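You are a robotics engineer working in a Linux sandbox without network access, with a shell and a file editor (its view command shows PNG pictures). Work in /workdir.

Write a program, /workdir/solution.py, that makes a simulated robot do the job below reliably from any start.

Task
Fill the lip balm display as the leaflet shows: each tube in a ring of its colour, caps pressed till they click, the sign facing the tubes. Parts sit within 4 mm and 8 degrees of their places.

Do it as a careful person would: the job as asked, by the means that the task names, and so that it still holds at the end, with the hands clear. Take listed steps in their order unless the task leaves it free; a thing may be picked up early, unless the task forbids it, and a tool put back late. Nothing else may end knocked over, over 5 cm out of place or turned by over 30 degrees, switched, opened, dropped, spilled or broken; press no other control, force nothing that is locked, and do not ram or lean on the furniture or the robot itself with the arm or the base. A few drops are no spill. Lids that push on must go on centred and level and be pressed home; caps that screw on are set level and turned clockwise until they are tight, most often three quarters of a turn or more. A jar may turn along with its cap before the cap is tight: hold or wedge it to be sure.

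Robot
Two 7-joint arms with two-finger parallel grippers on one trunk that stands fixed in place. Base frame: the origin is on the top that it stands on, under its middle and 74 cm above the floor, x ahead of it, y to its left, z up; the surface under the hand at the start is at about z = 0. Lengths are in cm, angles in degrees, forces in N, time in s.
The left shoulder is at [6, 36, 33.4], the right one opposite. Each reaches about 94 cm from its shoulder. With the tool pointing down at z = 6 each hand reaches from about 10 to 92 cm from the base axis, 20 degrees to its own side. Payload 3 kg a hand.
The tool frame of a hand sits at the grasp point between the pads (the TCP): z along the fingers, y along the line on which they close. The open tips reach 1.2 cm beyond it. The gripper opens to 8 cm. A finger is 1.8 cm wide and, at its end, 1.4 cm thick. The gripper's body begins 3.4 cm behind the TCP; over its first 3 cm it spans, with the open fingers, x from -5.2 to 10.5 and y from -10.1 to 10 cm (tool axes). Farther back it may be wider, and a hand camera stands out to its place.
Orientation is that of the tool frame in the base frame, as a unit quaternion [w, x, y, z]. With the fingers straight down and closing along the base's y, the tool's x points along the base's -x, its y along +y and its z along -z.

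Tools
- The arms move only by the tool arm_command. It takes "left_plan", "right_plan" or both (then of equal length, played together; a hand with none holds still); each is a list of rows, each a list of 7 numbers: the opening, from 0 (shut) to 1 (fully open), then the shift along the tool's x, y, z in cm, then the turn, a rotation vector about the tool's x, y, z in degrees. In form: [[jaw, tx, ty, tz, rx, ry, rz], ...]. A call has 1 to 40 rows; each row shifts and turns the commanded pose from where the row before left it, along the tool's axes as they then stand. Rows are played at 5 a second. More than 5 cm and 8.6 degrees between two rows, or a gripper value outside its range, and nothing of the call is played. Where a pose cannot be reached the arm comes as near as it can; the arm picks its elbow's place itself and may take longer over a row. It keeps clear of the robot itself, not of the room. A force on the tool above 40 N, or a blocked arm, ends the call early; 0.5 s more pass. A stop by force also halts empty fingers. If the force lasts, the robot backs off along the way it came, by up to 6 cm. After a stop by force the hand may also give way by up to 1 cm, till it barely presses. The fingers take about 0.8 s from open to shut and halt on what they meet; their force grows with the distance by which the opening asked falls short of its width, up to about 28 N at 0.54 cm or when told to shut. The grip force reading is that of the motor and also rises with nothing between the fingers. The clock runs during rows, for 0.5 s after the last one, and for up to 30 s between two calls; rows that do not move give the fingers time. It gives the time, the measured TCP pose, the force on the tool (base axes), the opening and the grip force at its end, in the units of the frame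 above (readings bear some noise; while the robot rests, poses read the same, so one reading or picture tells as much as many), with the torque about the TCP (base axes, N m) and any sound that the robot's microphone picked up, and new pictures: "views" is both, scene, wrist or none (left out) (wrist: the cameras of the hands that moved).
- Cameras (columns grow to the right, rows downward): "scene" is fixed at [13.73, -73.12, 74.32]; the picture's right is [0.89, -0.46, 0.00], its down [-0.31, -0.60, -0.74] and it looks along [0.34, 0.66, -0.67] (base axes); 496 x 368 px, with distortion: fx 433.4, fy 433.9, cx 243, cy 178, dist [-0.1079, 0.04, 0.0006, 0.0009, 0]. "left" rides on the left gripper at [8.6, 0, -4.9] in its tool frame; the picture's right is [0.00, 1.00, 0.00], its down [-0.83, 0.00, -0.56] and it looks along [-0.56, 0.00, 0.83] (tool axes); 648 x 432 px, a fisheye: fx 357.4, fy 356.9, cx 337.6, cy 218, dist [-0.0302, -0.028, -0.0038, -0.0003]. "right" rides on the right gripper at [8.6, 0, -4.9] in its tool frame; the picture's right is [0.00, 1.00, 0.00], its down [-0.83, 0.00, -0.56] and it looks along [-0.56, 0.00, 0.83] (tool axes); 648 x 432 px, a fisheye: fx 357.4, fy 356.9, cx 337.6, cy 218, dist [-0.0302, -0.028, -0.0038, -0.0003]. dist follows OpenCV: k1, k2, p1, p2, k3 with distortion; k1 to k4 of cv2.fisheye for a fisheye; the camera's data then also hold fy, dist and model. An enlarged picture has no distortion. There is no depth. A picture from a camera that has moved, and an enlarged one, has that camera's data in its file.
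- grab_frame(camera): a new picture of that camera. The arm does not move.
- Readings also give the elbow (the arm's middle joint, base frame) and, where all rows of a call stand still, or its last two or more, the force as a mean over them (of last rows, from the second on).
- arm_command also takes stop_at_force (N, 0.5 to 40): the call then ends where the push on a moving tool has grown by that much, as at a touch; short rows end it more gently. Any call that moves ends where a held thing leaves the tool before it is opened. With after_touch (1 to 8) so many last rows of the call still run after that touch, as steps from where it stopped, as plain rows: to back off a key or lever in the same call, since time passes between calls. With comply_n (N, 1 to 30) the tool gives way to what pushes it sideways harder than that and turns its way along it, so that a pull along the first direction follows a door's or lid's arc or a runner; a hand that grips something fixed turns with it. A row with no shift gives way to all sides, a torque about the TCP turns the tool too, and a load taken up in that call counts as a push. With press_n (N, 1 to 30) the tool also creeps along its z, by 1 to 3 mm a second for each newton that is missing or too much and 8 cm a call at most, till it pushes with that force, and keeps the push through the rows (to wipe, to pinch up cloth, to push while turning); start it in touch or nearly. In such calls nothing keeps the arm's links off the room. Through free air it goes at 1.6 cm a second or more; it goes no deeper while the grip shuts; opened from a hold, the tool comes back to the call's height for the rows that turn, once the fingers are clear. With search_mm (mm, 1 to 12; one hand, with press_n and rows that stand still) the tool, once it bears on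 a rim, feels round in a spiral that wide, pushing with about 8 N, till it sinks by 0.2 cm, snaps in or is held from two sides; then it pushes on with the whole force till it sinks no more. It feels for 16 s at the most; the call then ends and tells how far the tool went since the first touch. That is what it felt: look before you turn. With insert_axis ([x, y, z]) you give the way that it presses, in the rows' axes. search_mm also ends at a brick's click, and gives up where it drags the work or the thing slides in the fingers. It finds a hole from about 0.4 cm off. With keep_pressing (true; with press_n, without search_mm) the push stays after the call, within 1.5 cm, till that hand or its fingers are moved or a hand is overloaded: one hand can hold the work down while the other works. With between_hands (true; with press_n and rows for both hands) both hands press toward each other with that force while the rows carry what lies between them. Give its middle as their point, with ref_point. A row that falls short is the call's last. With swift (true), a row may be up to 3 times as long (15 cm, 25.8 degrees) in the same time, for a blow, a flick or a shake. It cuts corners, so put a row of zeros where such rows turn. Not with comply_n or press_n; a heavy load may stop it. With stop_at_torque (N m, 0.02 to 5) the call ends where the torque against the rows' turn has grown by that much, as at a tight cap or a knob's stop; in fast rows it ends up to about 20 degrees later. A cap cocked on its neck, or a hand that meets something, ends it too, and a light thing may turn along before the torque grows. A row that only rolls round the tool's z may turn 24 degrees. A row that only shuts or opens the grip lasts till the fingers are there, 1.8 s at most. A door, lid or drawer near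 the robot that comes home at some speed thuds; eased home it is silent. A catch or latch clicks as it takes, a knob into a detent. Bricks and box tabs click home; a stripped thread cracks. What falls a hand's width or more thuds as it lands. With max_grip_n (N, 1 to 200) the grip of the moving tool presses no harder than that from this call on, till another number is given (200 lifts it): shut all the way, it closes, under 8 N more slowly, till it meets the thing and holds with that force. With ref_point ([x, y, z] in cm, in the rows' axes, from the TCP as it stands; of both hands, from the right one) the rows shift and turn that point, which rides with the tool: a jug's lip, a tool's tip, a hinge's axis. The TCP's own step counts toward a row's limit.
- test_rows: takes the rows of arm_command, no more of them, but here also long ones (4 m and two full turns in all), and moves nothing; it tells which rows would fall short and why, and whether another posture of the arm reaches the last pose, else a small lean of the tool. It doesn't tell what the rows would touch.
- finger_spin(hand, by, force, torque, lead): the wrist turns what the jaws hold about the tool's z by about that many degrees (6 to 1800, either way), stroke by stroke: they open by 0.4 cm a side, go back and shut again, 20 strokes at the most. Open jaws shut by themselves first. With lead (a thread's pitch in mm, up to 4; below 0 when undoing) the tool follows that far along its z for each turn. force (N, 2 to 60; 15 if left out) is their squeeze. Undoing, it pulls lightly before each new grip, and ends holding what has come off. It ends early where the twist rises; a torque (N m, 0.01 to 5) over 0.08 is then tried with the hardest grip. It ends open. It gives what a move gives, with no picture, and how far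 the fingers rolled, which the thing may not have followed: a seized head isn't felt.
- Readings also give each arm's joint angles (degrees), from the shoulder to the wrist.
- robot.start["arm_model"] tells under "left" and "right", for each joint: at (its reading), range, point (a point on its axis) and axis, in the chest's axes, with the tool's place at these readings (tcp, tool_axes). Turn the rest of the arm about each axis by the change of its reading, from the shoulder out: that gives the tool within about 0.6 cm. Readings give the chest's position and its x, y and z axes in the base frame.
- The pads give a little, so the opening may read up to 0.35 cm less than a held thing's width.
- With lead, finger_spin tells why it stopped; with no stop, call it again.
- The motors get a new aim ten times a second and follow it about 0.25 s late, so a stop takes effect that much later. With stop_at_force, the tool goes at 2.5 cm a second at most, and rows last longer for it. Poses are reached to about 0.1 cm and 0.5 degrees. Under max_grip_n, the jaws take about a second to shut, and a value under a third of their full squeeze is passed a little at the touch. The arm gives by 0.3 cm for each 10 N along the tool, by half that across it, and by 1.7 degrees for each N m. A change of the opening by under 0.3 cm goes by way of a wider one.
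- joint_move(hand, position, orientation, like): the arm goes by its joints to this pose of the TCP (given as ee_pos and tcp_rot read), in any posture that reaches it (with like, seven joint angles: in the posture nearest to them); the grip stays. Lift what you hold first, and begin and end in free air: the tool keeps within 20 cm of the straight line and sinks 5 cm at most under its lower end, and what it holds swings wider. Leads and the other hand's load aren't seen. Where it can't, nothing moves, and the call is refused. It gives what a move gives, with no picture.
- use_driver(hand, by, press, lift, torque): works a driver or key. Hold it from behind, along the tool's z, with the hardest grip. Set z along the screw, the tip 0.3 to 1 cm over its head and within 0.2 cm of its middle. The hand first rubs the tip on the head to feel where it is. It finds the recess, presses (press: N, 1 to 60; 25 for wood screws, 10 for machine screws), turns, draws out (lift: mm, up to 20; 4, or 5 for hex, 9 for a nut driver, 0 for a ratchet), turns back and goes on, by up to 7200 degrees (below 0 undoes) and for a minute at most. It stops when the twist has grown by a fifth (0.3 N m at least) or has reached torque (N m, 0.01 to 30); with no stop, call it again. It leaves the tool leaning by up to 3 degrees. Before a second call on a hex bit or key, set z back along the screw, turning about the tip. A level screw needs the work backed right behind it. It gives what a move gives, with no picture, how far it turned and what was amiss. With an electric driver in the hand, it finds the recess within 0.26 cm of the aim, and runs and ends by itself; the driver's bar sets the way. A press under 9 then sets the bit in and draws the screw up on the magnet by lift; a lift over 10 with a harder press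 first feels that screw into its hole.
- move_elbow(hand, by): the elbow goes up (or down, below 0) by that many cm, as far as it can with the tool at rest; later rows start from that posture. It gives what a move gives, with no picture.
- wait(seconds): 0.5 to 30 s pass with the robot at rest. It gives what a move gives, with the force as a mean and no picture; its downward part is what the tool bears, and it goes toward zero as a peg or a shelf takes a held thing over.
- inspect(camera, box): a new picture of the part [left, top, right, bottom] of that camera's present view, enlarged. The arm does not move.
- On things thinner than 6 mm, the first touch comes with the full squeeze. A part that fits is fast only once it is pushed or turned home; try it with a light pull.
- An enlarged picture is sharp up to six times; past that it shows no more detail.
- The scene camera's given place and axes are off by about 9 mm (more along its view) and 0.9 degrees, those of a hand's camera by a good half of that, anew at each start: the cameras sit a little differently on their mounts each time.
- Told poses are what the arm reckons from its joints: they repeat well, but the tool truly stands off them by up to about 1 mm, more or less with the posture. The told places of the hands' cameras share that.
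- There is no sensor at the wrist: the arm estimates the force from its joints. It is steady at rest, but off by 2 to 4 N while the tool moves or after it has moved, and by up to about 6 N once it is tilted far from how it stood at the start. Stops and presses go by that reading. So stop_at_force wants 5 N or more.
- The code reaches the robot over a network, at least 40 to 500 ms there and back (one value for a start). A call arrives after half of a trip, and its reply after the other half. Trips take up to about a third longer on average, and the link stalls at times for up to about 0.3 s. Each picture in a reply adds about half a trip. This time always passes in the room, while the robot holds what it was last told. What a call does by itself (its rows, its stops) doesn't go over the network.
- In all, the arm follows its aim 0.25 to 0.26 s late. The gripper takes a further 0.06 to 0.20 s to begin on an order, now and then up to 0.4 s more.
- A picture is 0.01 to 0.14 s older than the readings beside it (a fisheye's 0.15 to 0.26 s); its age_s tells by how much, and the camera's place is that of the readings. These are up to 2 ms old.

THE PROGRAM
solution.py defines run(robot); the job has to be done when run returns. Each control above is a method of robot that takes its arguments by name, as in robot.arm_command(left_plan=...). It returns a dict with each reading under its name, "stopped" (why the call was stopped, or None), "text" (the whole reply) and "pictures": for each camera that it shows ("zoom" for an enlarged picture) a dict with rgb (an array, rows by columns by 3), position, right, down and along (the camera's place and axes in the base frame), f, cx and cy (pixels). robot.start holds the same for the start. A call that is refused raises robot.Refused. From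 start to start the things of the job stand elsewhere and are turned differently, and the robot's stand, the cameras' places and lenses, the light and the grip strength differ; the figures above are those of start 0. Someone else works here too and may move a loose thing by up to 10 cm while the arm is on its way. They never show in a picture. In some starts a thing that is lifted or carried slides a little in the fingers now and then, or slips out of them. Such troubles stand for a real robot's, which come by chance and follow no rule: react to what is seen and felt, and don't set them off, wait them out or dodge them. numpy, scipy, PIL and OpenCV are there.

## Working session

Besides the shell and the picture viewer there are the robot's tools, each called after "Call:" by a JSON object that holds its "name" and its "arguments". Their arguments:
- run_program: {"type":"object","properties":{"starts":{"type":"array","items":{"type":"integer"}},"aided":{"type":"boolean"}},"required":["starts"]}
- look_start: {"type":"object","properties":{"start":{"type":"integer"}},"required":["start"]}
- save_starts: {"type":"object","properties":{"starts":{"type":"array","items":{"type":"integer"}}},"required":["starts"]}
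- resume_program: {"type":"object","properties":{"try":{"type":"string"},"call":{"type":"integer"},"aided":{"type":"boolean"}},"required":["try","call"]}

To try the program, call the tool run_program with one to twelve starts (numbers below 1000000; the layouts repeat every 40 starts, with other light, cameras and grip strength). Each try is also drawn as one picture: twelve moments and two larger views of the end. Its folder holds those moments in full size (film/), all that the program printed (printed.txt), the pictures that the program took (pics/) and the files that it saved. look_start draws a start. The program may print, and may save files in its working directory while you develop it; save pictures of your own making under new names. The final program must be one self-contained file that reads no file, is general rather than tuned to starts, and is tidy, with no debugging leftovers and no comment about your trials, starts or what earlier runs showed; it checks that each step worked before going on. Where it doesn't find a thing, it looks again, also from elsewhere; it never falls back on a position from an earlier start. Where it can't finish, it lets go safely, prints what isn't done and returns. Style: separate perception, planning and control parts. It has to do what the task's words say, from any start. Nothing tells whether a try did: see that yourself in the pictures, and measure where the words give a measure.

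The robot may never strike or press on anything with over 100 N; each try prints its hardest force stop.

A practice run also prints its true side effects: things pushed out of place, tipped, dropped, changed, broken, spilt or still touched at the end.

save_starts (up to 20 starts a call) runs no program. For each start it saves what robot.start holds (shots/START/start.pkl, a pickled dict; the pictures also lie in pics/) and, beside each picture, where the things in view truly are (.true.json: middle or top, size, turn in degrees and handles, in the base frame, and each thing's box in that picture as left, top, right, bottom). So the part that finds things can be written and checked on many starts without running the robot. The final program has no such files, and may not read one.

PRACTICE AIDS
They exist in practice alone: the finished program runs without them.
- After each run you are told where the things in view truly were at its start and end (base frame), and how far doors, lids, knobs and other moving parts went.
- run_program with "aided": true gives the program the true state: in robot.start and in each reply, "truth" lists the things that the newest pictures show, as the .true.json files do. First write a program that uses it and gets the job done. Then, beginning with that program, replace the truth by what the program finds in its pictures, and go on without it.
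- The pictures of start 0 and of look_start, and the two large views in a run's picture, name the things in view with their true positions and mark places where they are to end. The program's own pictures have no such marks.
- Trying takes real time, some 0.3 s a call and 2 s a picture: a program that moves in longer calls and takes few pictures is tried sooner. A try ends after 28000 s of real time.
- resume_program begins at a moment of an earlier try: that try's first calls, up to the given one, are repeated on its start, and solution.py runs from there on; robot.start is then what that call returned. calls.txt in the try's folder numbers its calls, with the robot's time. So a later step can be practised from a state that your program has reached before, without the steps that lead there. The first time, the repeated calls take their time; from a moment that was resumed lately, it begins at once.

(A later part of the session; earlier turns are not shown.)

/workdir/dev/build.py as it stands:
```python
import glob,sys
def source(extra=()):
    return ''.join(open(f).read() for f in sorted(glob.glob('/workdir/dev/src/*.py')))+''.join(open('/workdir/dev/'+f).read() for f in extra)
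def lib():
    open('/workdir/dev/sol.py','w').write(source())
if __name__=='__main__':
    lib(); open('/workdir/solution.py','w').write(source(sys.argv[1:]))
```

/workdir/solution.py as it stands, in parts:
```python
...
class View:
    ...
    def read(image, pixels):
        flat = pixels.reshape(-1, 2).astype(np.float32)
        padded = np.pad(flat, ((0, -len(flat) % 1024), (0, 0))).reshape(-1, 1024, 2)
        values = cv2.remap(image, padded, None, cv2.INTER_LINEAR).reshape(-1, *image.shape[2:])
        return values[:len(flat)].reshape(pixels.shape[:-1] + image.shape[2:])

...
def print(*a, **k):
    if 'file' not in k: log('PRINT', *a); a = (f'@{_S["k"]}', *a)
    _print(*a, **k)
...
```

```bash
cd /workdir/dev; ./lg 026_start273 96 125 230 all | head -60
```

```text
  #96 t188 arm r 3  [38.1, -35.0, 12.72] F [2.6, -1.1, -0.1] g 1.5 q [21, -13, -23, 170, -13, 22, -39]
  #97 t191 arm r 14  [31.69, 1.31, 15.28] F [0.8, 0.0, -0.8] g 1.47 q [52, 2, 4, 146, -1, 31, -40]
INJECT purple tube
  #98 t193 arm r 6  [30.9, 5.71, 14.24] F [2.2, -1.0, 0.0] g 1.47 q [54, 8, 5, 140, -1, 31, -36]
  #99 t195 arm r 7  [30.91, 5.71, 14.27] F [2.0, -0.8, 0.9] g 1.4 q [54, 8, 5, 140, -1, 31, -36]
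  #100 p028 
  #101 p029 [196, 148, 480, 432]
    measure_load [ 0.12 -0.13  1.2 ] -1.8 d [ 0.03 -0.13 -0.06] 1.8 sup 0.58 err [ 0.06 -0.09  1.07] yaw 129.0 tilt 2 own 1.9
    measure_block [31.37 -1.28 -0.01] -74.29 d [ 0.01  0.   -0.04] sup 1.00 err [-0.03  0.02 -0.01] yaw -74.0 tilt 0
  #102 t198 arm r 8  [31.5, 1.32, 10.22] F [0.7, -0.3, -0.3] g 1.47 q [52, 11, 3, 146, -5, 26, -36]
  #103 p030 [208, 166, 458, 416]
    measure_load [ 0.31 -0.02  1.8 ] -2.1 d [0.19 0.11 0.59] 0.3 sup 0.33 err [ 0.16 -1.56 -0.56] yaw 146.0 tilt 68 own 0.2
    measure_block [31.37 -1.25 -0.01] -74.31 d [-0.01  0.03  0.  ] sup 1.00 err [-0.03  0.05 -0.01] yaw -74.0 tilt 0
  #104 t200 arm r 3  [31.61, 1.34, 9.64] F [1.0, -1.3, -1.7] g 1.47 q [52, 12, 3, 146, -5, 24, -36]
  #105 t202 arm r 3  [31.6, 1.37, 9.1] F [2.2, -2.8, 1.1] g 1.47 q [52, 12, 4, 145, -4, 24, -37]
  #106 t204 arm r 12 {'stop_at_force': 9.0} [31.74, 1.31, 7.59] F [4.6, -4.5, 1.9] g 1.47 q [56, 15, 0, 145, -4, 21, -36] stopped in row 10 (right hand): the force on the tool changed by as much as was asked; the commanded pose no
  #107 t206 arm r 2  [31.76, 1.27, 7.57] F [1.9, -0.6, 0.8] g 2.19 q [56, 15, 0, 145, -4, 21, -36]
  #108 t208 arm r 6  [31.63, 1.43, 12.6] F [-0.2, -0.1, -1.3] g 2.19 q [54, 7, 1, 145, -2, 29, -39]
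confirm @108
  #109 p031 [224, 123, 446, 345]
    measure_part purple tube [31.79  1.29  6.04] d [0.08 0.06 0.05] sup 0.29 err [-0.01 -0.51  0.64] yaw -179.0 tilt 90
    measure_part purple tube [31.82  1.2   6.41] d [ 0.11 -0.03 -0.03] sup 0.30 err [ 0.02 -0.6   1.01] yaw -179.0 tilt 90
    height_in_seat purple tube None
  #111 t211 arm r 11  [38.82, -1.36, 26.18] F [0.5, -1.6, -1.0] g 2.19 q [48, -7, -2, 138, 0, 49, -113]
  #112 p032 [239, 119, 435, 315]
  #114 t217 arm r 25  [24.62, 3.83, 26.21] F [1.2, -2.1, -1.4] g 2.19 q [43, -14, 22, 144, 7, 49, 80]
  #115 p033 [239, 119, 435, 315]
    measure_part purple tube [31.79  1.22  6.02] d [ 0.08 -0.01  0.03] sup 0.17 err [-0.01 -0.58  0.62] yaw -179.0 tilt 90
    measure_part purple tube [31.71  1.2   6.35] d [ 0.01 -0.03 -0.09] sup 0.21 err [-0.09 -0.6   0.95] yaw -179.0 tilt 90
    height_in_seat purple tube None
PRINT the purple tube is not in its place
look_everywhere @115
  #116 t220 arm r 6  [37.08, -4.87, 31.01] F [1.0, -0.3, -1.1] g 8.0 q [32, -18, 13, 140, 5, 57, 81]
  #117 t224 arm r 19  [52.99, -1.92, 29.45] F [2.6, 0.7, -1.4] g 8.0 q [35, 20, 10, 96, -24, 87, -39]
  #118 p034 
  #119 t228 arm r 14  [43.08, -7.07, 29.5] F [-0.4, -0.3, 0.4] g 8.0 q [28, 4, 3, 117, 15, 85, 26]
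  #120 p035 
  #121 t230 arm r 7  [28.94, -7.0, 29.46] F [2.1, -1.9, 0.1] g 8.0 q [36, -15, 5, 139, 21, 80, 33]
  #122 p036 
  #123 t233 arm r 11  [29.02, -34.98, 29.42] F [0.0, 0.7, -0.5] g 8.0 q [17, -36, -15, 155, -5, 90, 9]
  #124 p037 
  #125 t235 arm r 7  [43.07, -35.0, 29.56] F [-2.1, -0.7, -0.9] g 8.0 q [19, -10, -17, 132, -2, 87, 3]
```

```bash
cd /workdir/dev; ./lg 026_start273 470 520 260 | grep -v measure_ | grep -vE "^  #|height_in_seat" | head -30; echo; ./lg 026_start272 226 608 260 | grep -v measure_ | grep -vE "^  #|height_in_seat" | head -90
```

```text
    find_stray green 6 None
attempt @477 cap 1
pick @483 left white cap [50.89 35.57  1.05] pose [50.89 35.57  1.7 ] 210 0.0 gap 3.2 cost 0.9
    find_parts w(50.8,35.5)0.72
look_closer @489
    find_parts w(57.9,33.2)0.79
PRINT the white cap is no longer as it was seen
attempt @499 cap 1
pick @500 left white cap [57.89 33.25  1.05] pose [57.89 33.25  1.7 ] 320 0.0 gap 3.2 cost 0.0
    find_parts w(58.0,33.1)0.85
    closed_end 0.03
fit @509

look_everywhere @227
take_stock @253
    find_parts w(38.3,15.3)0.90 w(40.2,29.0)0.82 w(37.6,24.4)0.83 o(38.7,-37.6)0.77 w(24.5,16.9)0.64 w(34.6,-17.4)0.52 g(46.9,-26.6)0.49 wL(30.4,-39.5)0.35 gL(36.9,-61.2)0.39 g(22.9,-36.1)0.34 gL(31.1,-59.4)0.29 gL(42.0,-62.5)0.22 gL(25.8,-60.2)0.25 wL(39.6,36
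look_on_display @264
    find_stray green 6 None
attempt @284 cap 2
pick @286 left white cap [ 34.58 -17.4    1.05] pose [ 34.58 -17.4    1.7 ] 250 0.0 gap 3.2 cost 0.2
    find_parts w(34.4,-17.5)0.80
    closed_end -0.19
check_ends @291
    closed_end -0.2
    closed_end -0.12
    closed_end -0.18
PRINT the cap's top was in doubt
attempt @302 cap 2
pick @306 right white cap [37.57 24.39  1.55] pose [37.52 24.39  2.2 ] 0 -10.0 gap 3.2 cost 1.6
    find_parts w(37.5,24.5)0.96 w(40.0,29.0)0.96 w(38.5,15.2)0.96 wL(39.1,24.1)0.30
    closed_end 0.01
fit @316
confirm @331
attempt @332 cap 3
pick @333 right white cap [38.29 15.29  1.55] pose [38.19 15.25  2.24] 20 -20.0 gap 3.2 cost 1.8
    find_parts w(38.0,15.2)0.96 oL(46.6,12.5)0.25
    closed_end 0.02
fit @343
INJECT white cap
PRINT the white cap slipped from the fingers
look_everywhere @350
take_stock @376
    find_parts w(40.1,29.0)0.88 o(38.8,-37.6)0.74 wL(29.4,-9.3)0.70 w(24.5,16.9)0.59 g(47.0,-26.4)0.54 w(34.6,-17.2)0.47 gL(35.5,-60.1)0.34 g(22.8,-36.1)0.33 gL(28.1,-58.6)0.24 w(39.5,36.9)0.21
look_on_display @387
    find_stray green 6 None
    find_stray white 6 None
attempt @407 cap 3
check_ends @407
    closed_end -0.03
    closed_end -0.03
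    closed_end -0.03
pick @424 right white cap [29.43 -9.35  0.89] pose [ 29.   -10.12   1.67] 75 -15.0 gap 2.9 cost 8.2
    find_parts w(29.4,-9.4)0.78
put_down @434
look_closer @441
    find_parts wL(35.7,-23.8)0.80 g(46.9,-26.4)0.64 w(34.7,-17.0)0.42
attempt @452 cap 3
pick @458 left white cap [ 34.68 -17.     1.05] pose [ 34.68 -17.     1.7 ] 250 0.0 gap 3.2 cost 0.2
    find_parts w(34.5,-17.5)0.80 wL(35.6,-24.1)0.80
    closed_end -0.21
check_ends @463
    closed_end -0.17
    closed_end -0.11
    closed_end -0.19
PRINT the cap's top was in doubt
attempt @476 cap 3
pick @477 left white cap [40.14 28.96  1.55] pose [40.14 29.07  2.24] 270 -20.0 gap 3.2 cost 3.9
    find_parts w(40.2,28.9)0.95 w(29.0,27.6)0.47 wL(39.6,37.1)0.32 wL(31.6,36.3)0.37 wL(35.1,35.6)0.25
    closed_end 0.01
fit @495
INJECT white cap
PRINT the white cap slipped from the fingers
look_everywhere @502
take_stock @528
    find_parts o(38.8,-37.6)0.73 w(24.6,16.9)0.61 wL(35.7,-23.8)0.85 g(46.9,-26.5)0.49 w(34.6,-17.3)0.43 wL(13.3,-10.3)0.68 gL(35.5,-59.9)0.30 g(22.9,-36.1)0.32 gL(27.9,-59.0)0.25 w(39.5,36.9)0.21
look_on_display @539
    find_stray green 6 None
    find_stray white 6 None
attempt @559 cap 3
pick @563 left white cap [ 34.57 -17.32   1.05] pose [ 34.57 -17.32   1.7 ] 260 0.0 gap 3.2 cost 0.3
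    find_parts w(34.6,-17.5)0.82 wL(35.7,-24.0)0.84
    closed_end -0.15
check_ends @569
    closed_end -0.19
    closed_end -0.12
    closed_end -0.2
PRINT the cap's top was in doubt
attempt @580 cap 3
pick @584 right white cap [24.57 16.89  1.05] pose [24.47 16.89  2.28] 180 20.0 gap 3.2 cost 5.8
    find_parts w(24.4,17.1)0.79
    closed_end 0.04
fit @593
confirm @607
PRINT undone []
PRINT t 1233.9 pics 162 calls 608 drops 3
```

```bash
cd /workdir/dev; python build.py; wc ../solution.py; awk 'length>120{print FILENAME": "FNR": "length}' ../solution.py; python - <<'E'
import ast,re,collections
src=open('/workdir/solution.py').read()
t=ast.parse(src)
names=[]
for n in ast.walk(t):
    if isinstance(n,(ast.FunctionDef,ast.ClassDef)): names.append(n.name)
for n in t.body:
    if isinstance(n,ast.Assign):
        for x in n.targets:
            names+= [y.id for y in ast.walk(x) if isinstance(y,ast.Name)]
    if isinstance(n,(ast.Import,ast.ImportFrom)): names+=[a.asname or a.name for a in n.names]
for n in sorted(set(names)):
    if len(re.findall(r'\b'+n+r'\b',src))<2: print('unused',n)
# unused locals/args
for f in ast.walk(t):
    if isinstance(f,ast.FunctionDef):
        st={y.id for y in ast.walk(f) if isinstance(y,ast.Name) and isinstance(y.ctx,ast.Store)}|{a.arg for a in f.args.args}
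        ld={y.id for y in ast.walk(f) if isinstance(y,ast.Name) and isinstance(y.ctx,ast.Load)}
        u=st-ld-{'_','self'}
        if u: print(f.name,u)
attrs=collections.Counter((y.attr,type(y.ctx).__name__) for y in ast.walk(t) if isinstance(y,ast.Attribute))
print([a for (a,c) in attrs if c=='Store' and (a,'Load') not in attrs])
E
cat src/0_head.py src/1_geometry.py
```

```text
  2499  13755 118841 ../solution.py
../solution.py: 2293: 121
unused __getattr__
unused run
ring_outline {'view'}
[]
"""Fill the lip balm display: back row, its caps, front row, its caps, sign.

The file has four parts: geometry (shapes and the things of the job),
perception (what the hand cameras show), planning (where a hand can go) and
control (moving, gripping, fitting, and the order of the job).
Lengths are in cm, angles in degrees, forces in N, all in the base frame.
"""
from collections import Counter
from contextlib import suppress
from dataclasses import dataclass, field, replace
from functools import cached_property, lru_cache
from itertools import cycle, product

import cv2
import numpy as np
from scipy import ndimage
from scipy.spatial.transform import Rotation


# =============================================================================
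# Geometry
# =============================================================================

HANDS = ("left", "right")
UP = np.array([0.0, 0.0, 1.0])
FINGERS_DOWN = np.diag([-1.0, 1.0, -1.0])
PAD_MIDDLE, FINGER_REACH = 0.3, 1.2

LENGTH = {"tube": 6.0, "cap": 2.1}
RADIUS = {"tube": 0.8, "cap": 0.82}
BODY_LENGTH, NECK_RADIUS, BALM_RADIUS, CROWN_RADIUS = 4.6, 0.64, 0.515, 0.74
CAPPED_LENGTH, CLICK_TRAVEL = 6.75, 0.45

BLOCK_HALF_LENGTH, BLOCK_HALF_WIDTH, BLOCK_STEP = 10.5, 6.8, -1.6
BACK_HEIGHT, FRONT_HEIGHT = 4.6, 2.8
RINGS = np.array([(u, 1.0, BACK_HEIGHT) for u in (-6.9, -2.3, 2.3, 6.9)]
                 + [(u, -4.2, FRONT_HEIGHT) for u in (-4.6, 0.0, 4.6)])
ROWS = (range(0, 4), range(4, 7))
RING_RADIUS, HOLE_DEPTH = 1.275, 1.6
SLOT = np.array([0.0, 5.6, BACK_HEIGHT])

SIGN_HALF = np.array([6.9, 0.2, 6.0])
FLOWER_HEIGHT, FLOWER_RADIUS = -1.1, 1.3
ENTRY = {"tube": HOLE_DEPTH, "cap": LENGTH["tube"] + LENGTH["cap"] - CAPPED_LENGTH, "sign": HOLE_DEPTH}
TRAY_FLOOR, TRAY_RIM = 0.5, 1.1
LEAFLET_LEAN, LEAFLET_LENGTH = 26.8, 30.0
FAR_LIMIT = 69.0


def norms(vectors):
    return np.sqrt(np.einsum("...i,...i", vectors, vectors))


def unit(vectors):
    return vectors / (norms(vectors)[..., None] + 1e-12)


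def wrap(angle, middle=0.0):
    return (angle - middle + 180.0) % 360.0 - 180.0 + middle


def ramp(value, low, high):
    return np.clip((value - low) / (high - low), 0.0, 1.0)


def turned(vector):
    return Rotation.from_rotvec(vector, degrees=True).as_matrix()


def about_y(angle):
    c, s = np.cos(np.radians(angle)), np.sin(np.radians(angle))
    return np.array([[c, 0.0, s], [0.0, 1.0, 0.0], [-s, 0.0, c]])


def about_z(angle):
    c, s = np.cos(np.radians(angle)), np.sin(np.radians(angle))
    return np.array([[c, -s, 0.0], [s, c, 0.0], [0.0, 0.0, 1.0]])


def direction(azimuth, tilt=90.0):
    """Unit vector that leans from the vertical by tilt toward azimuth."""
    a, t = np.broadcast_arrays(np.radians(azimuth), np.radians(tilt))
    return np.stack([np.sin(t) * np.cos(a), np.sin(t) * np.sin(a), np.cos(t)], -1)


def heading(v):
    return float(np.degrees(np.arctan2(v[1], v[0])))


def angle_between(a, b):
    return float(np.degrees(np.arccos(np.clip(unit(a) @ unit(b), -1.0, 1.0))))


def lattice(*axes):
    return np.stack(np.meshgrid(*axes, indexing="ij"), -1).reshape(-1, len(axes))


def spread(low, high, step):
    return np.linspace(low, high, int(np.ceil((high - low) / step - 1e-9)) + 1)


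@dataclass(frozen=True, eq=False)
class Pose:
    """Tool pose that closes level. Pitch lifts the camera's side of the hand."""
    at: np.ndarray
    yaw: float
    pitch: float = 0.0

    @cached_property
    def axes(self):
        return about_z(self.yaw) @ about_y(self.pitch) @ FINGERS_DOWN

    def shifted(self, by):
        return Pose(self.at + by, self.yaw, self.pitch)

    def at_height(self, z):
        return self.shifted((z - self.at[2]) * UP)


@dataclass(eq=False)
class Box:
    centre: np.ndarray
    axes: np.ndarray
    half: np.ndarray

    @property
    def span(self):
        return float(np.linalg.norm(self.half))

    def distance(self, points):
        q = np.abs((points - self.centre) @ self.axes) - self.half
        deepest = np.maximum(np.maximum(q[..., 0], q[..., 1]), q[..., 2])
        return norms(np.maximum(q, 0.0)) + np.minimum(deepest, 0.0)

    def skin(self, step):
        grid = lattice(*(spread(-h, h, step) for h in self.half))
        outer = (np.abs(grid) > np.asarray(self.half) - 1e-6).any(1)
        return self.centre + grid[outer] @ self.axes.T


@dataclass(eq=False)
class Rod:
    centre: np.ndarray
    axis: np.ndarray
    radius: float
    half: float

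    @property
    def span(self):
        return float(np.hypot(self.radius, self.half))

    def distance(self, points):
        offset = points - self.centre
        along = offset @ self.axis
        radial = np.sqrt(np.maximum(norms(offset) ** 2 - along ** 2, 0.0)) - self.radius
        axial = np.abs(along) - self.half
        return (np.hypot(np.maximum(radial, 0.0), np.maximum(axial, 0.0))
                + np.minimum(np.maximum(radial, axial), 0.0))

    def skin(self, step):
        across = np.linalg.svd(self.axis[None])[2][1:]
        count = max(12, int(6.3 * self.radius / step))
        rim = direction(np.arange(count) * 360.0 / count)[:, :2] @ across * self.radius
        along = spread(-self.half, self.half, step)[:, None, None] * self.axis
        return (self.centre + rim + along).reshape(-1, 3)


@dataclass(eq=False)
class Yielding:
    """A light thing that may be brushed by so much."""
    shape: object
    leeway: float

    def __getattr__(self, name):
        return getattr(self.shape, name)

    def distance(self, points):
        return self.shape.distance(points) + self.leeway


@dataclass(eq=False)
class Part:
    """A tube or a cap; its axis runs toward the balm or the closed end."""
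    kind: str
    colour: str
    centre: np.ndarray
    axis: np.ndarray
    score: float = 0.0
    ends_known: bool = False

    @property
    def shape(self):
        return Rod(self.centre, self.axis, RADIUS[self.kind], LENGTH[self.kind] / 2)

    @property
    def foot(self):
        return self.centre - self.axis * LENGTH[self.kind] / 2

    @property
    def top(self):
        return self.centre + self.axis * LENGTH[self.kind] / 2

    @property
    def upright(self):
        return self.axis[2] > 0.98

    @property
    def name(self):
        return f"{self.colour} {self.kind}"

    def moved(self, axes, shift):
        return replace(self, centre=axes @ self.centre + shift, axis=axes @ self.axis)


@dataclass(eq=False)
class Sign:
    """The sign's axes: x along its width, y out of its back, z toward its top."""
    centre: np.ndarray
    axes: np.ndarray
    kind = name = "sign"

    @property
    def shape(self):
        return Box(self.centre, self.axes, SIGN_HALF)

    @property
    def axis(self):
        return self.axes[:, 2]

    @property
    def foot(self):
        return self.centre - self.axis * SIGN_HALF[2]

    @property
    def yaw(self):
        return heading(self.axes[:, 0])

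    def holder(self):
        return Box(self.foot + 1.0 * UP, about_z(self.yaw), np.array([4.1, 0.85, 1.55]))

    def moved(self, axes, shift):
        return Sign(axes @ self.centre + shift, axes @ self.axes)


@dataclass(eq=False)
class Block:
    """The display's axes: x along its rows, y toward its slot."""
    origin: np.ndarray
    yaw: float

    def place(self, local):
        return self.origin + np.asarray(local) @ about_z(self.yaw).T

    def shapes(self):
        tiers = ((BLOCK_STEP, BLOCK_HALF_WIDTH, BACK_HEIGHT),
                 (-BLOCK_HALF_WIDTH, BLOCK_STEP, FRONT_HEIGHT))
        return [Box(self.place([0.0, (near + far) / 2, top / 2]), about_z(self.yaw),
                    np.array([BLOCK_HALF_LENGTH, (far - near) / 2, top / 2]))
                for near, far, top in tiers]

    def seat(self, ring, kind, colour):
        """The tube, or its cap, as it sits in a ring when the job is done."""
        height = LENGTH["tube"] / 2 if kind == "tube" else CAPPED_LENGTH - LENGTH["cap"] / 2
        return Part(kind, colour, self.place(RINGS[ring]) + (height - HOLE_DEPTH) * UP, UP)

    def sign_seat(self):
        return Sign(self.place(SLOT) + (SIGN_HALF[2] - HOLE_DEPTH) * UP, about_z(self.yaw))


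def finger_shapes(at, axes, gap):
    """Rough boxes round both fingers, for telling what they hide."""
    boxes = (((0.0, 0.7, 0.3), (0.9, 0.7, 0.9)), ((0.0, 1.35, -2.0), (1.1, 1.35, 1.4)))
    return [Box(at + axes @ [x, side * (gap / 2 + y), z], axes, np.array(half))
            for side in (-1, 1) for (x, y, z), half in boxes]


def beyond_work():
    """The space behind the work area, where a wall may stand."""
    return Box(np.array([FAR_LIMIT + 50.0, 0.0, 0.0]), np.eye(3), np.array([50.0, 500.0, 500.0]))


class Grid:
    """A raster over the work area."""
    STEP = 0.25
    LOW, HIGH = np.array([8.0, -64.0]), np.array([68.0, 64.0])
    SHAPE = tuple(((HIGH - LOW) / STEP).astype(int) + 1)

    @classmethod
    def point(cls, cell):
        return cls.LOW + np.asarray(cell) * cls.STEP

    @classmethod
    def cell(cls, points):
        index = np.rint((points[..., :2] - cls.LOW) / cls.STEP).astype(int)
        return tuple(np.moveaxis(np.clip(index, 0, np.array(cls.SHAPE) - 1), -1, 0))

    @classmethod
    def plane(cls, z):
        xy = cls.point(np.moveaxis(np.indices(cls.SHAPE), 0, -1))
        return np.dstack([xy, np.full(cls.SHAPE, z)])

    @classmethod
    def disc(cls, radius):
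        reach = int(radius / cls.STEP)
        return (np.hypot(*np.mgrid[-reach:reach + 1, -reach:reach + 1]) * cls.STEP
                <= radius).astype(np.uint8)


class Clutter:
    """Low things that are no part of the job, as footprints at a few heights."""
    LEVELS = (0.9, 1.7, 2.6, 3.6, 4.6)
    centre, span = np.zeros(3), np.inf

    def __init__(self, footprints):
        self.gaps = [(ndimage.distance_transform_edt(~taken) - 0.5) * Grid.STEP if taken.any()
                     else np.full(Grid.SHAPE, 99.0) for taken in footprints]

    def distance(self, points):
        cell = Grid.cell(points)
        return np.min([np.hypot(np.maximum(gap[cell], 0.0), np.maximum(points[..., 2] - z, 0.0))
                       for z, gap in zip(self.LEVELS, self.gaps)], axis=0)


@dataclass
class Scene:
    """What is known of the table."""
    robot: list
    block: Block = None
    colours: list = None
    tubes: set = field(default_factory=set)
    caps: set = field(default_factory=set)
    unpressed: set = field(default_factory=set)
    sign_fitted: bool = False
    loose: list = field(default_factory=list)
    sign: Sign = None
    holder: Box = None
    leaflet: Box = None
    trays: list = field(default_factory=list)
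    clutter: Clutter = None

    def seat(self, kind, ring=None):
        if kind == "sign":
            return self.block.sign_seat()
        return self.block.seat(ring, kind, self.colours[ring] if kind == "tube" else "white")

    def like(self, seat):
        """The loose things that would fit a seat."""
        return [thing for thing in [*self.loose, self.sign] if thing and thing.name == seat.name]

    def is_done(self, kind, ring):
        if kind == "sign":
            return self.sign_fitted
        return ring in (self.tubes if kind == "tube" else self.caps - self.unpressed)

    def note_fitted(self, kind, ring, clicked):
        if kind == "sign":
            self.sign, self.sign_fitted = self.seat(kind), True
        else:
            (self.tubes if kind == "tube" else self.caps).add(ring)
        if kind == "cap" and not clicked:
            self.unpressed.add(ring)

    def note_seen(self, ring, filled, cap_height):
        capped = cap_height is not None
        for rings, there in ((self.tubes, filled), (self.caps, capped),
                             (self.unpressed, capped and cap_height > 0.6 * CLICK_TRAVEL)):
            (rings.add if there else rings.discard)(ring)

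    def floor(self, points):
        height = np.zeros(np.shape(points)[:-1])
        for tray in self.trays:
            inside = np.abs((points - tray.centre) @ tray.axes)[..., :2] < tray.half[:2]
            height[inside.all(-1)] = TRAY_FLOOR
        for tier in self.block.shapes():
            inside = np.abs((points - tier.centre) @ tier.axes)[..., :2] < tier.half[:2]
            height[inside.all(-1)] = 2 * tier.half[2]
        return height

    def resting(self, kind, places, axes):
        """The middles of parts with these axes once they are let down over these places."""
        along = np.linspace(-0.5, 0.5, 9)[:, None, None] * LENGTH[kind] * axes
        heights = (self.floor(places + along) - along[..., 2]).max(0) + RADIUS[kind] * norms(axes[:, :2])
        return np.column_stack([places[:, :2], heights])

    def strays(self):
        """The loose parts that have come to rest on the display."""
        return [part for part in self.loose if self.floor(np.array([part.foot, part.top])).max() > TRAY_RIM]

    def lacking(self, parts):
        """The colours of the parts that the job still needs besides these."""
        needed = Counter(colour for ring, colour in enumerate(self.colours) if ring not in self.tubes)
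        needed["white"] = len(RINGS) - len(self.caps)
        return needed - Counter(part.colour for part in parts)

    def likeliest(self, parts):
        """Of parts that may be there, as many as the job still needs and those beyond doubt."""
        kept = []
        for part in sorted(parts, key=lambda part: -part.score - 0.15 * part.upright):
            if part.score > 0.5 or part.colour in self.lacking(kept) and part.score > (0.25 if part.upright else 0.35):
                kept.append(part)
        return kept

    def rims(self):
        rims = []
        for tray, k, side in product(self.trays, (0, 1), (-1, 1)):
            half = np.array([*tray.half[:2], TRAY_RIM / 2])
            half[k] = 0.25
            centre = tray.centre + side * (tray.half[k] - 0.25) * tray.axes[:, k]
            rims.append(Box(np.array([*centre[:2], TRAY_RIM / 2]), tray.axes, half))
        return rims

    def fitted(self, but=None):
        shapes = []
        for ring in self.tubes - {but}:
            foot = self.block.seat(ring, "tube", "").foot
            stack = (((CAPPED_LENGTH, RADIUS["cap"]),) if ring in self.caps
                     else ((BODY_LENGTH, RADIUS["tube"]), (LENGTH["tube"], NECK_RADIUS)))
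            shapes += [Rod(foot + top / 2 * UP, UP, radius, top / 2) for top, radius in stack]
        return shapes

    def large(self, but=None):
        sign = self.sign.shape if self.sign and self.sign is not but else None
        block = self.block.shapes() if self.block else []
        return self.robot + block + [s for s in (sign, self.holder, self.leaflet) if s]

    def small(self, but=None):
        return self.rims() + [part.shape for part in self.loose if part is not but]

    def solids(self, but=None, ring=None):
        return self.large(but) + self.fitted(ring) + self.small(but)

    def obstacles(self, but=None, ring=None, leeway=0.0):
        slight = self.small(but) + ([self.clutter] if self.clutter else [])
        return (self.large(but) + self.fitted(ring) + [beyond_work()]
                + [Yielding(shape, leeway) for shape in slight])
```

```bash
cd /workdir/dev; sed -n 1,370p src/2_perception.py
```

```text
# =============================================================================
# Perception
# =============================================================================

COLOURS = ("orange", "purple", "green")
PART_DOUBT = (0.3, 0.3, 0.05, 10.0, 0.5)
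TUBE_DOUBT = (0.2, 0.2, 0.05, 0.1, 0.1)
LOAD_DOUBT = (0.3, 0.1, 0.3)
SIGN_DOUBT = (0.3, 0.05, 0.01, 0.05)
SEAT_DOUBT = (0.1, 0.1, 0.1, 0.1, 0.1)


@dataclass
class Camera:
    """What has been learnt about one hand's camera."""
    mount: np.ndarray = field(default_factory=lambda: np.zeros(6))
    table_tint: np.ndarray = None


class View:
    """One picture of a hand camera, and where the hand was."""

    def __init__(self, picture, camera, tool_at, tool_axes, gap):
        self.picture, self.camera = picture, camera
        self.tool_at, self.tool_axes = tool_at, tool_axes
        self.fingers = finger_shapes(tool_at, tool_axes, gap)
        self.focal = np.array([picture["f"], picture.get("fy", picture["f"])])
        self.middle = np.array([picture["cx"], picture["cy"]])
        self.fisheye = picture.get("model") == "fisheye"
        self.size = picture["rgb"].shape[:2]
        left, _, right = np.linalg.svd(np.array([picture[k] for k in ("right", "down", "along")]).T)
        self.told_axes = left @ right
        self.classes = {}
        self.remount()

    def remount(self):
        mount, tool = self.camera.mount, self.tool_axes
        self.eye = self.picture["position"] + tool @ mount[:3]
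        self.axes = tool @ turned(mount[3:]) @ tool.T @ self.told_axes

    def project(self, points):
        q = (points - self.eye) @ self.axes
        if self.fisheye:
            radius = np.hypot(q[..., 0], q[..., 1]) + 1e-9
            angle = np.minimum(np.arctan2(radius, q[..., 2]), 1.3)
            scale = angle * np.polyval([*self.picture["dist"][::-1], 1.0], angle ** 2) / radius
        else:
            scale = 1.0 / np.maximum(q[..., 2], 0.1)
        return q[..., :2] * scale[..., None] * self.focal + self.middle

    @staticmethod
    def read(image, pixels):
        flat = pixels.reshape(-1, 2).astype(np.float32)
        padded = np.pad(flat, ((0, -len(flat) % 1024), (0, 0))).reshape(-1, 1024, 2)
        values = cv2.remap(image, padded, None, cv2.INTER_LINEAR).reshape(-1, *image.shape[2:])
        return values[:len(flat)].reshape(pixels.shape[:-1] + image.shape[2:])

    def sample(self, image, points):
        return self.read(image, self.project(points))

    @cached_property
    def tint(self):
        """Red over green and blue over green, as logarithms: free of shading."""
        log = np.log(cv2.GaussianBlur(self.picture["rgb"].astype(np.float32), (0, 0), 0.8) + 4.0)
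        return log[..., ::2] - log[..., 1:2]

    @cached_property
    def tone(self):
        """Tint and brightness together, for finding edges."""
        log = np.log(cv2.GaussianBlur(self.picture["rgb"].astype(np.float32), (0, 0), 0.8) + 12.0)
        return np.dstack([2.5 * (log[..., ::2] - log[..., 1:2]), log.mean(-1)])

    @cached_property
    def pallor(self):
        """The weakest channel: high on the white block, low on rings and in holes."""
        least = cv2.GaussianBlur(self.picture["rgb"].astype(np.float32), (0, 0), 0.8).min(-1)
        return np.dstack([least / (np.percentile(least, 90) + 1.0)] * 2)

    def glow(self, pale):
        """How much warmer the light is round each pixel: in a shadow it comes from the wood."""
        size = tuple(int(50.0 * side / self.focal[0]) + 1 for side in self.size[::-1])
        ground = ndimage.median_filter(cv2.resize(pale, size, interpolation=cv2.INTER_AREA), 11, mode="reflect")
        return cv2.resize(np.clip(-ground, 0.0, 0.4) * (ground > -0.65), self.size[::-1])

    def shade(self, name):
        """How well each pixel fits a class of colour, from 0 to 1."""
        if name not in self.classes:
            red, blue = np.moveaxis(self.tint - self.camera.table_tint, -1, 0)
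            if name == "white":
                glow = self.glow(paleness(red, blue))
                red, blue = red - 0.16 * glow, blue + 0.26 * glow
            self.classes[name] = (255.0 * SHADES[name](red, blue) + 0.5).astype(np.uint8)
        return self.classes[name] * np.float32(1.0 / 255.0)

    @cached_property
    def inside(self):
        rows, columns = np.indices(self.size)
        offset = (np.dstack([columns, rows]) - self.middle) / self.focal
        inside = np.linalg.norm(offset, axis=-1) < (0.88 if self.fisheye else np.inf)
        inside[:2] = inside[-2:] = inside[:, :2] = inside[:, -2:] = False
        return inside

    def open_to(self, shapes, margin=0.3):
        """1 where the picture shows neither the hand nor any of these shapes."""
        mask = self.inside.astype(np.uint8)
        palm = Box(self.tool_at - 6.0 * self.tool_axes[:, 2], self.tool_axes, np.array([2.2, 10.2, 2.7]))
        for shape in [*shapes, *self.fingers, palm]:
            points = shape.skin(max(1.0, shape.span / 8))
            points = points[unit(points - self.eye) @ self.axes[:, 2] > 0.4]
            if len(points) > 2:
                pixels = np.clip(self.project(points), -3000, 3000).astype(np.int32)
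                border = 2 * margin * self.focal[0] / max(np.linalg.norm(shape.centre - self.eye), 15.0)
                hull = cv2.convexHull(pixels)
                cv2.fillConvexPoly(mask, hull, 0)
                cv2.polylines(mask, [hull], True, 0, max(1, int(border)))
        return mask.astype(np.float32)

    def sees(self, points, shapes):
        """Which of the points lie in the picture with no shape before them."""
        seen = self.sample(self.inside.astype(np.float32), points) > 0.99
        steps = np.arange(0.3, 12.0, 0.3)[:, None, None]
        rays = points + steps * unit(self.eye - points)
        for shape in [*shapes, *self.fingers]:
            if shape.distance(points[:1])[0] < 40.0:
                seen &= shape.distance(rays).min(0) > 0.03
        return seen


def paleness(red, blue):
    return (0.85 * blue - 0.53 * red) / 0.305


def warmth(red, blue):
    return red + 0.55 * blue


SHADES = {
    "white": lambda r, b: ramp(paleness(r, b), 0.3, 0.7) * ramp(np.abs(warmth(r, b) + 0.02), 0.14, 0.07),
    "orange": lambda r, b: ramp(r, 0.14, 0.28) * ramp(b, -0.12, -0.26),
    "purple": lambda r, b: ramp(b, 0.34, 0.5),
    "green": lambda r, b: ramp(r, -0.24, -0.44),
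    "ring": lambda r, b: np.max([SHADES[colour](r, b) for colour in COLOURS], axis=0),
    "yellow": lambda r, b: ramp(b, -0.2, -0.32) * ramp(np.abs(r - 0.02), 0.2, 0.12),
    "brown": lambda r, b: (ramp(warmth(r, b), 0.04, 0.08) * ramp(warmth(r, b), 0.26, 0.2)
                           * ramp(np.abs(b), 0.28, 0.22)),
    "cream": lambda r, b: ramp(warmth(r, b), -0.015, -0.045) * ramp(b, -0.15, -0.05) * ramp(r, -0.3, -0.2),
    "wood": lambda r, b: (ramp(np.abs(warmth(r, b)), 0.1, 0.06) * ramp(paleness(r, b), 0.5, 0.3)
                          * ramp(b, -0.32, -0.24)),
}


def table_tint(views):
    """The tint of the bare table: the commonest one in the work area."""
    points = lattice(np.arange(14.0, 48.0, 0.5), np.arange(-45.0, 45.0, 0.5), [0.0])
    tints = np.vstack([v.sample(v.tint, points)[v.sample(v.open_to([]), points) > 0.99] for v in views])
    middle = np.median(tints, axis=0)
    for _ in range(5):
        middle = tints[np.linalg.norm(tints - middle, axis=1) < 0.1].mean(0)
    return middle


def mosaic(views, masks, name, z):
    """Mean fit of a colour over the views at each cell of a level, and their number."""
    plane = Grid.plane(z)
    total, count = np.zeros(Grid.SHAPE), np.zeros(Grid.SHAPE)
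    for view, mask in zip(views, masks):
        values = view.sample(np.dstack([view.shade(name) * mask, mask]), plane)
        total += values[..., 0]
        count += values[..., 1]
    return total / np.maximum(count, 0.5), count


# --- Fitting outlines to edges ------------------------------------------------

@dataclass
class Fit:
    values: np.ndarray
    support: float


def nearest_edges(view, image, points, tangents, reach):
    """For outline points: the edge pixel, the normal, px per cm and the contrast."""
    pixels = view.project(points)
    along = unit(view.project(points + 0.01 * tangents) - pixels)
    normal = along[:, ::-1] * [1.0, -1.0]
    scale = view.focal[0] / np.linalg.norm(points - view.eye, axis=1)
    step = np.maximum(reach * scale, 2.5) / 10.0
    across = np.arange(-12, 13)[:, None, None, None] * (normal * step[:, None])
    beside = np.linspace(-0.06, 0.06, 5)[:, None, None] * (along * scale[:, None])
    profile = view.read(image, pixels + across + beside).mean(1)
    slope = np.linalg.norm(profile[4:] - profile[:-4], axis=-1)
    best = np.argmax(slope[1:-1] * np.exp(-0.5 * (np.arange(-9, 10)[:, None] / 9.0) ** 2), axis=0) + 1
    before, peak, after = (slope[best + k, np.arange(len(points))] for k in (-1, 0, 1))
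    shift = np.clip(0.5 * (before - after) / np.minimum(before - 2 * peak + after, -1e-6), -1.0, 1.0)
    contrast = (peak - np.percentile(slope, 20, axis=0)) / np.minimum(4 * step / 3.0, 1.0)
    return pixels + normal * ((best - 10 + shift) * step)[:, None], normal, scale, contrast


def fit_outline(views, outline, start, doubt, blockers, reaches=(0.25, 0.15, 0.08, 0.06), layer="tone"):
    """Move an outline onto the edges that the views show.

    outline(values, view) gives points, tangents and which of them face the view;
    doubt tells how far each value may be from start.
    """
    start = np.asarray(start, float)
    values, support = start.copy(), 0.0
    for reach in reaches:
        found = []
        for view in views:
            points, tangents, facing = outline(values, view)
            use = facing & view.sees(points, blockers)
            if use.any():
                edges = nearest_edges(view, getattr(view, layer), points[use], tangents[use], reach)
                found.append((view, use, *edges))
        if not found:
            return Fit(values, 0.0)
        trust = np.concatenate([ramp(f[5], 0.02, 0.2) for f in found])
        tolerance = np.concatenate([np.maximum(0.25 * reach, 0.5 / f[4]) for f in found])

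        def misses(v):
            return np.concatenate([((view.project(outline(v, view)[0][use]) - edge) * normal).sum(1) / scale
                                   for view, use, edge, normal, scale, _ in found])

        base = misses(values)
        slopes = np.stack([(misses(values + 1e-3 * e) - base) / 1e-3 for e in np.eye(len(values))], 1)
        change = np.zeros(len(values))
        for _ in range(8):
            weight = trust / (1.0 + ((base + slopes @ change) / tolerance) ** 2) / (3 * tolerance) ** 2
            prior = np.diag(1.0 / np.square(doubt))
            change = np.linalg.solve(slopes.T * weight @ slopes + prior,
                                     prior @ (start - values) - slopes.T * weight @ base)
        values = values + change
        agree = (np.abs(base + slopes @ change) < 2 * tolerance) & (trust > 0.2)
        support = agree.sum() / max(len(agree), 20)
    return Fit(values, support)


def circle(centre, first, second, radius, count):
    c, s, _ = direction(np.arange(count) * 360.0 / count).T[:, :, None]
    return centre + radius * (c * first + s * second), c * second - s * first


def ring_outline(values, view):
    block = Block(values[:3], values[3])
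    rims = [circle(centre, *np.eye(3)[:2], RING_RADIUS, 24) for centre in block.place(RINGS)]
    points, tangents = (np.vstack(arrays) for arrays in zip(*rims))
    return points, tangents, np.ones(len(points), bool)


SIDES = {"tube": ((0.1, 4.5, RADIUS["tube"]), (4.8, 5.8, NECK_RADIUS)), "cap": ((0.1, 1.8, RADIUS["cap"]),)}
RIMS = {"tube": ((0.0, RADIUS["tube"], -1), (BODY_LENGTH, NECK_RADIUS, 0), (LENGTH["tube"], BALM_RADIUS, 1)),
        "cap": ((0.0, RADIUS["cap"], -1), (LENGTH["cap"], CROWN_RADIUS, 1))}


def part_outline(part, eye):
    offset = eye - part.foot
    height = offset @ part.axis
    toward = unit(offset - height * part.axis + 1e-6)
    distance = max(offset @ toward, 1.0)
    side = np.cross(part.axis, toward)
    pieces = []
    for (low, high, radius), sense in product(SIDES[part.kind], (-1, 1)):
        graze = radius / distance
        line = (part.foot + spread(low, high, 0.2)[:, None] * part.axis
                + radius * (graze * toward + sense * np.sqrt(1 - graze ** 2) * side))
        pieces.append((line, np.tile(part.axis, (len(line), 1)), np.full(len(line), distance > 2.0)))
    for level, radius, end in RIMS[part.kind]:
        centre = part.foot + level * part.axis
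        points, tangents = circle(centre, toward, side, radius, 32)
        face_on = end * (height - level) > 0.5
        near = ((points - centre) @ toward > 0.25 * radius) & (distance > 2.0)
        pieces.append((points, tangents, (near & (radius != BALM_RADIUS)) | face_on))
    return tuple(np.concatenate(arrays) for arrays in zip(*pieces))


def measure_part(views, part, blockers, doubt, rough=False):
    """Refine a loose or seated part; doubt is for x, y, z, its turn and its lean."""
    def at(values):
        axes = turned(values[3] * UP) @ turned(values[4] * unit(np.cross(UP, part.axis) + [1e-6, 0, 0]))
        return replace(part, centre=values[:3], axis=axes @ part.axis)

    fit = fit_outline(views, lambda values, view: part_outline(at(values), view.eye),
                      [*part.centre, 0.0, 0.0], doubt, blockers, (0.4, 0.3) * rough + (0.25, 0.15, 0.08, 0.06))
    return at(fit.values), fit.support


def locate_part(views, part, blockers):
    """Measure a loose part that may be a few millimetres from where it is thought to be."""
    best = (part, 0.0)
    for shift in (np.zeros(3), *(0.35 * direction(np.arange(0.0, 360.0, 60.0)))):
        if best[1] < 0.75:
            fit = measure_part(views, part.moved(np.eye(3), shift), blockers, PART_DOUBT, rough=True)
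            best = max(best, fit, key=lambda result: result[1])
    return best


def shifted_load(load, values):
    """A held thing after a shift in the tool's frame and a turn about the closing line."""
    turn = about_y(values[3])
    return load.moved(turn, values[:3] + PAD_MIDDLE * (UP - turn @ UP))


def held_outline(load, view):
    thing = load.moved(view.tool_axes, view.tool_at)
    return sign_outline(thing, view.eye, 24) if thing.kind == "sign" else part_outline(thing, view.eye)


def neck_contrast(view, tube):
    """How clearly the coloured body ends and the white neck begins just where this pose has it."""
    side = unit(np.cross(tube.axis, view.eye - tube.centre))
    around = direction(np.arange(-40.0, 41.0, 10.0))[:, :2] @ [np.cross(side, tube.axis), side]
    body, neck = (np.percentile(view.sample(view.pallor, tube.foot + level * tube.axis + radius * around)[:, 0], 30)
                  for level, radius in ((BODY_LENGTH - 0.3, RADIUS["tube"]), (BODY_LENGTH + 0.3, NECK_RADIUS)))
    return ramp((neck + 0.02) / (body + 0.02), 1.1, 1.7)


def measure_load(view, load):
    """How a thing lies between the pads. A tube or cap may have slid or swung.

    A swing hardly shows on a tube that lies across the line of sight, so there it is not looked for.
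    """
    held, down = load.moved(view.tool_axes, view.tool_at), -view.tool_axes[2] * [1.0, 0.0, 1.0]
    shows = ramp(abs(unit(held.centre - view.eye) @ held.axis), 0.33, 0.5) if load.kind == "tube" else 1.0
    slides = [far * down for far in (0.0, 0.5, 1.0, 1.5, 2.0, -0.5)]
    slides += [far * load.axis for far in (0.5, -0.5, 1.0, -1.0) if abs(held.axis[2]) < 0.7]
    starts, doubt = product(slides, sorted({0.0, 8.0 * shows, -8.0 * shows})), (*LOAD_DOUBT, 0.3 + 4.7 * shows)
    if load.kind == "sign":
        starts, doubt = [(np.zeros(3), 0.0)], SIGN_DOUBT
    best = (-1.0, load, 0.0)
    for slide, swing in starts:
        fit = fit_outline([view], lambda values, _: held_outline(shifted_load(load, values), view),
                          [*(slide - load.centre * [0.0, 1.0, 0.0]), swing], doubt, [])
        found = shifted_load(load, fit.values)
        merit = fit.support - 0.1 * norms(fit.values[:3]) - 0.006 * abs(fit.values[3])
        if load.kind == "tube":
            merit += 0.5 * neck_contrast(view, found.moved(view.tool_axes, view.tool_at))
        if merit > best[0]:
            best = (merit, found, fit.support)
    return best[1:]


def height_in_seat(views, seat, blockers):
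    """How far over this seat a tube or a cap stands, or None where it is not there."""
    found, support = max((measure_part(views, replace(seat, centre=seat.centre + rise * UP), blockers, SEAT_DOUBT)
                          for rise in (0.0, CLICK_TRAVEL)), key=lambda result: result[1])
    offset = found.centre - seat.centre
    return offset[2] if support > (0.55 if len(views) == 1 else 0.42) and norms(offset[:2]) < 0.45 else None


def closed_end(view, cap):
    """A vote that the cap's closed end lies along its axis (above 0) or against it (below 0).

    The thin wall of an open end shows as two edges close together, all the way round.
    """
    facing = unit(view.eye - cap.centre) @ cap.axis
    middle = cap.centre + np.sign(facing) * cap.axis * LENGTH["cap"] / 2
    across = np.linalg.svd(cap.axis[None])[2][1:]
    rays = view.sample(view.tone, np.array([circle(middle, *across, r, 48)[0] for r in spread(0.3, 0.98, 0.02)]))
    inner, outer = np.split(norms(rays[2:] - rays[:-2]), [13])
    doubled = np.minimum(outer[:-5], outer[5:]) - np.minimum(outer[2:-3], outer[3:-2])
    openness = np.percentile(doubled.max(0), 35) - 0.5 * np.median(inner)
    return np.sign(facing) * (0.06 * abs(facing) - openness)


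# --- The block ------------------------------------------------------------------

def find_block(views, scene):
    """The block by its pattern of coloured rings on white, or None."""
```

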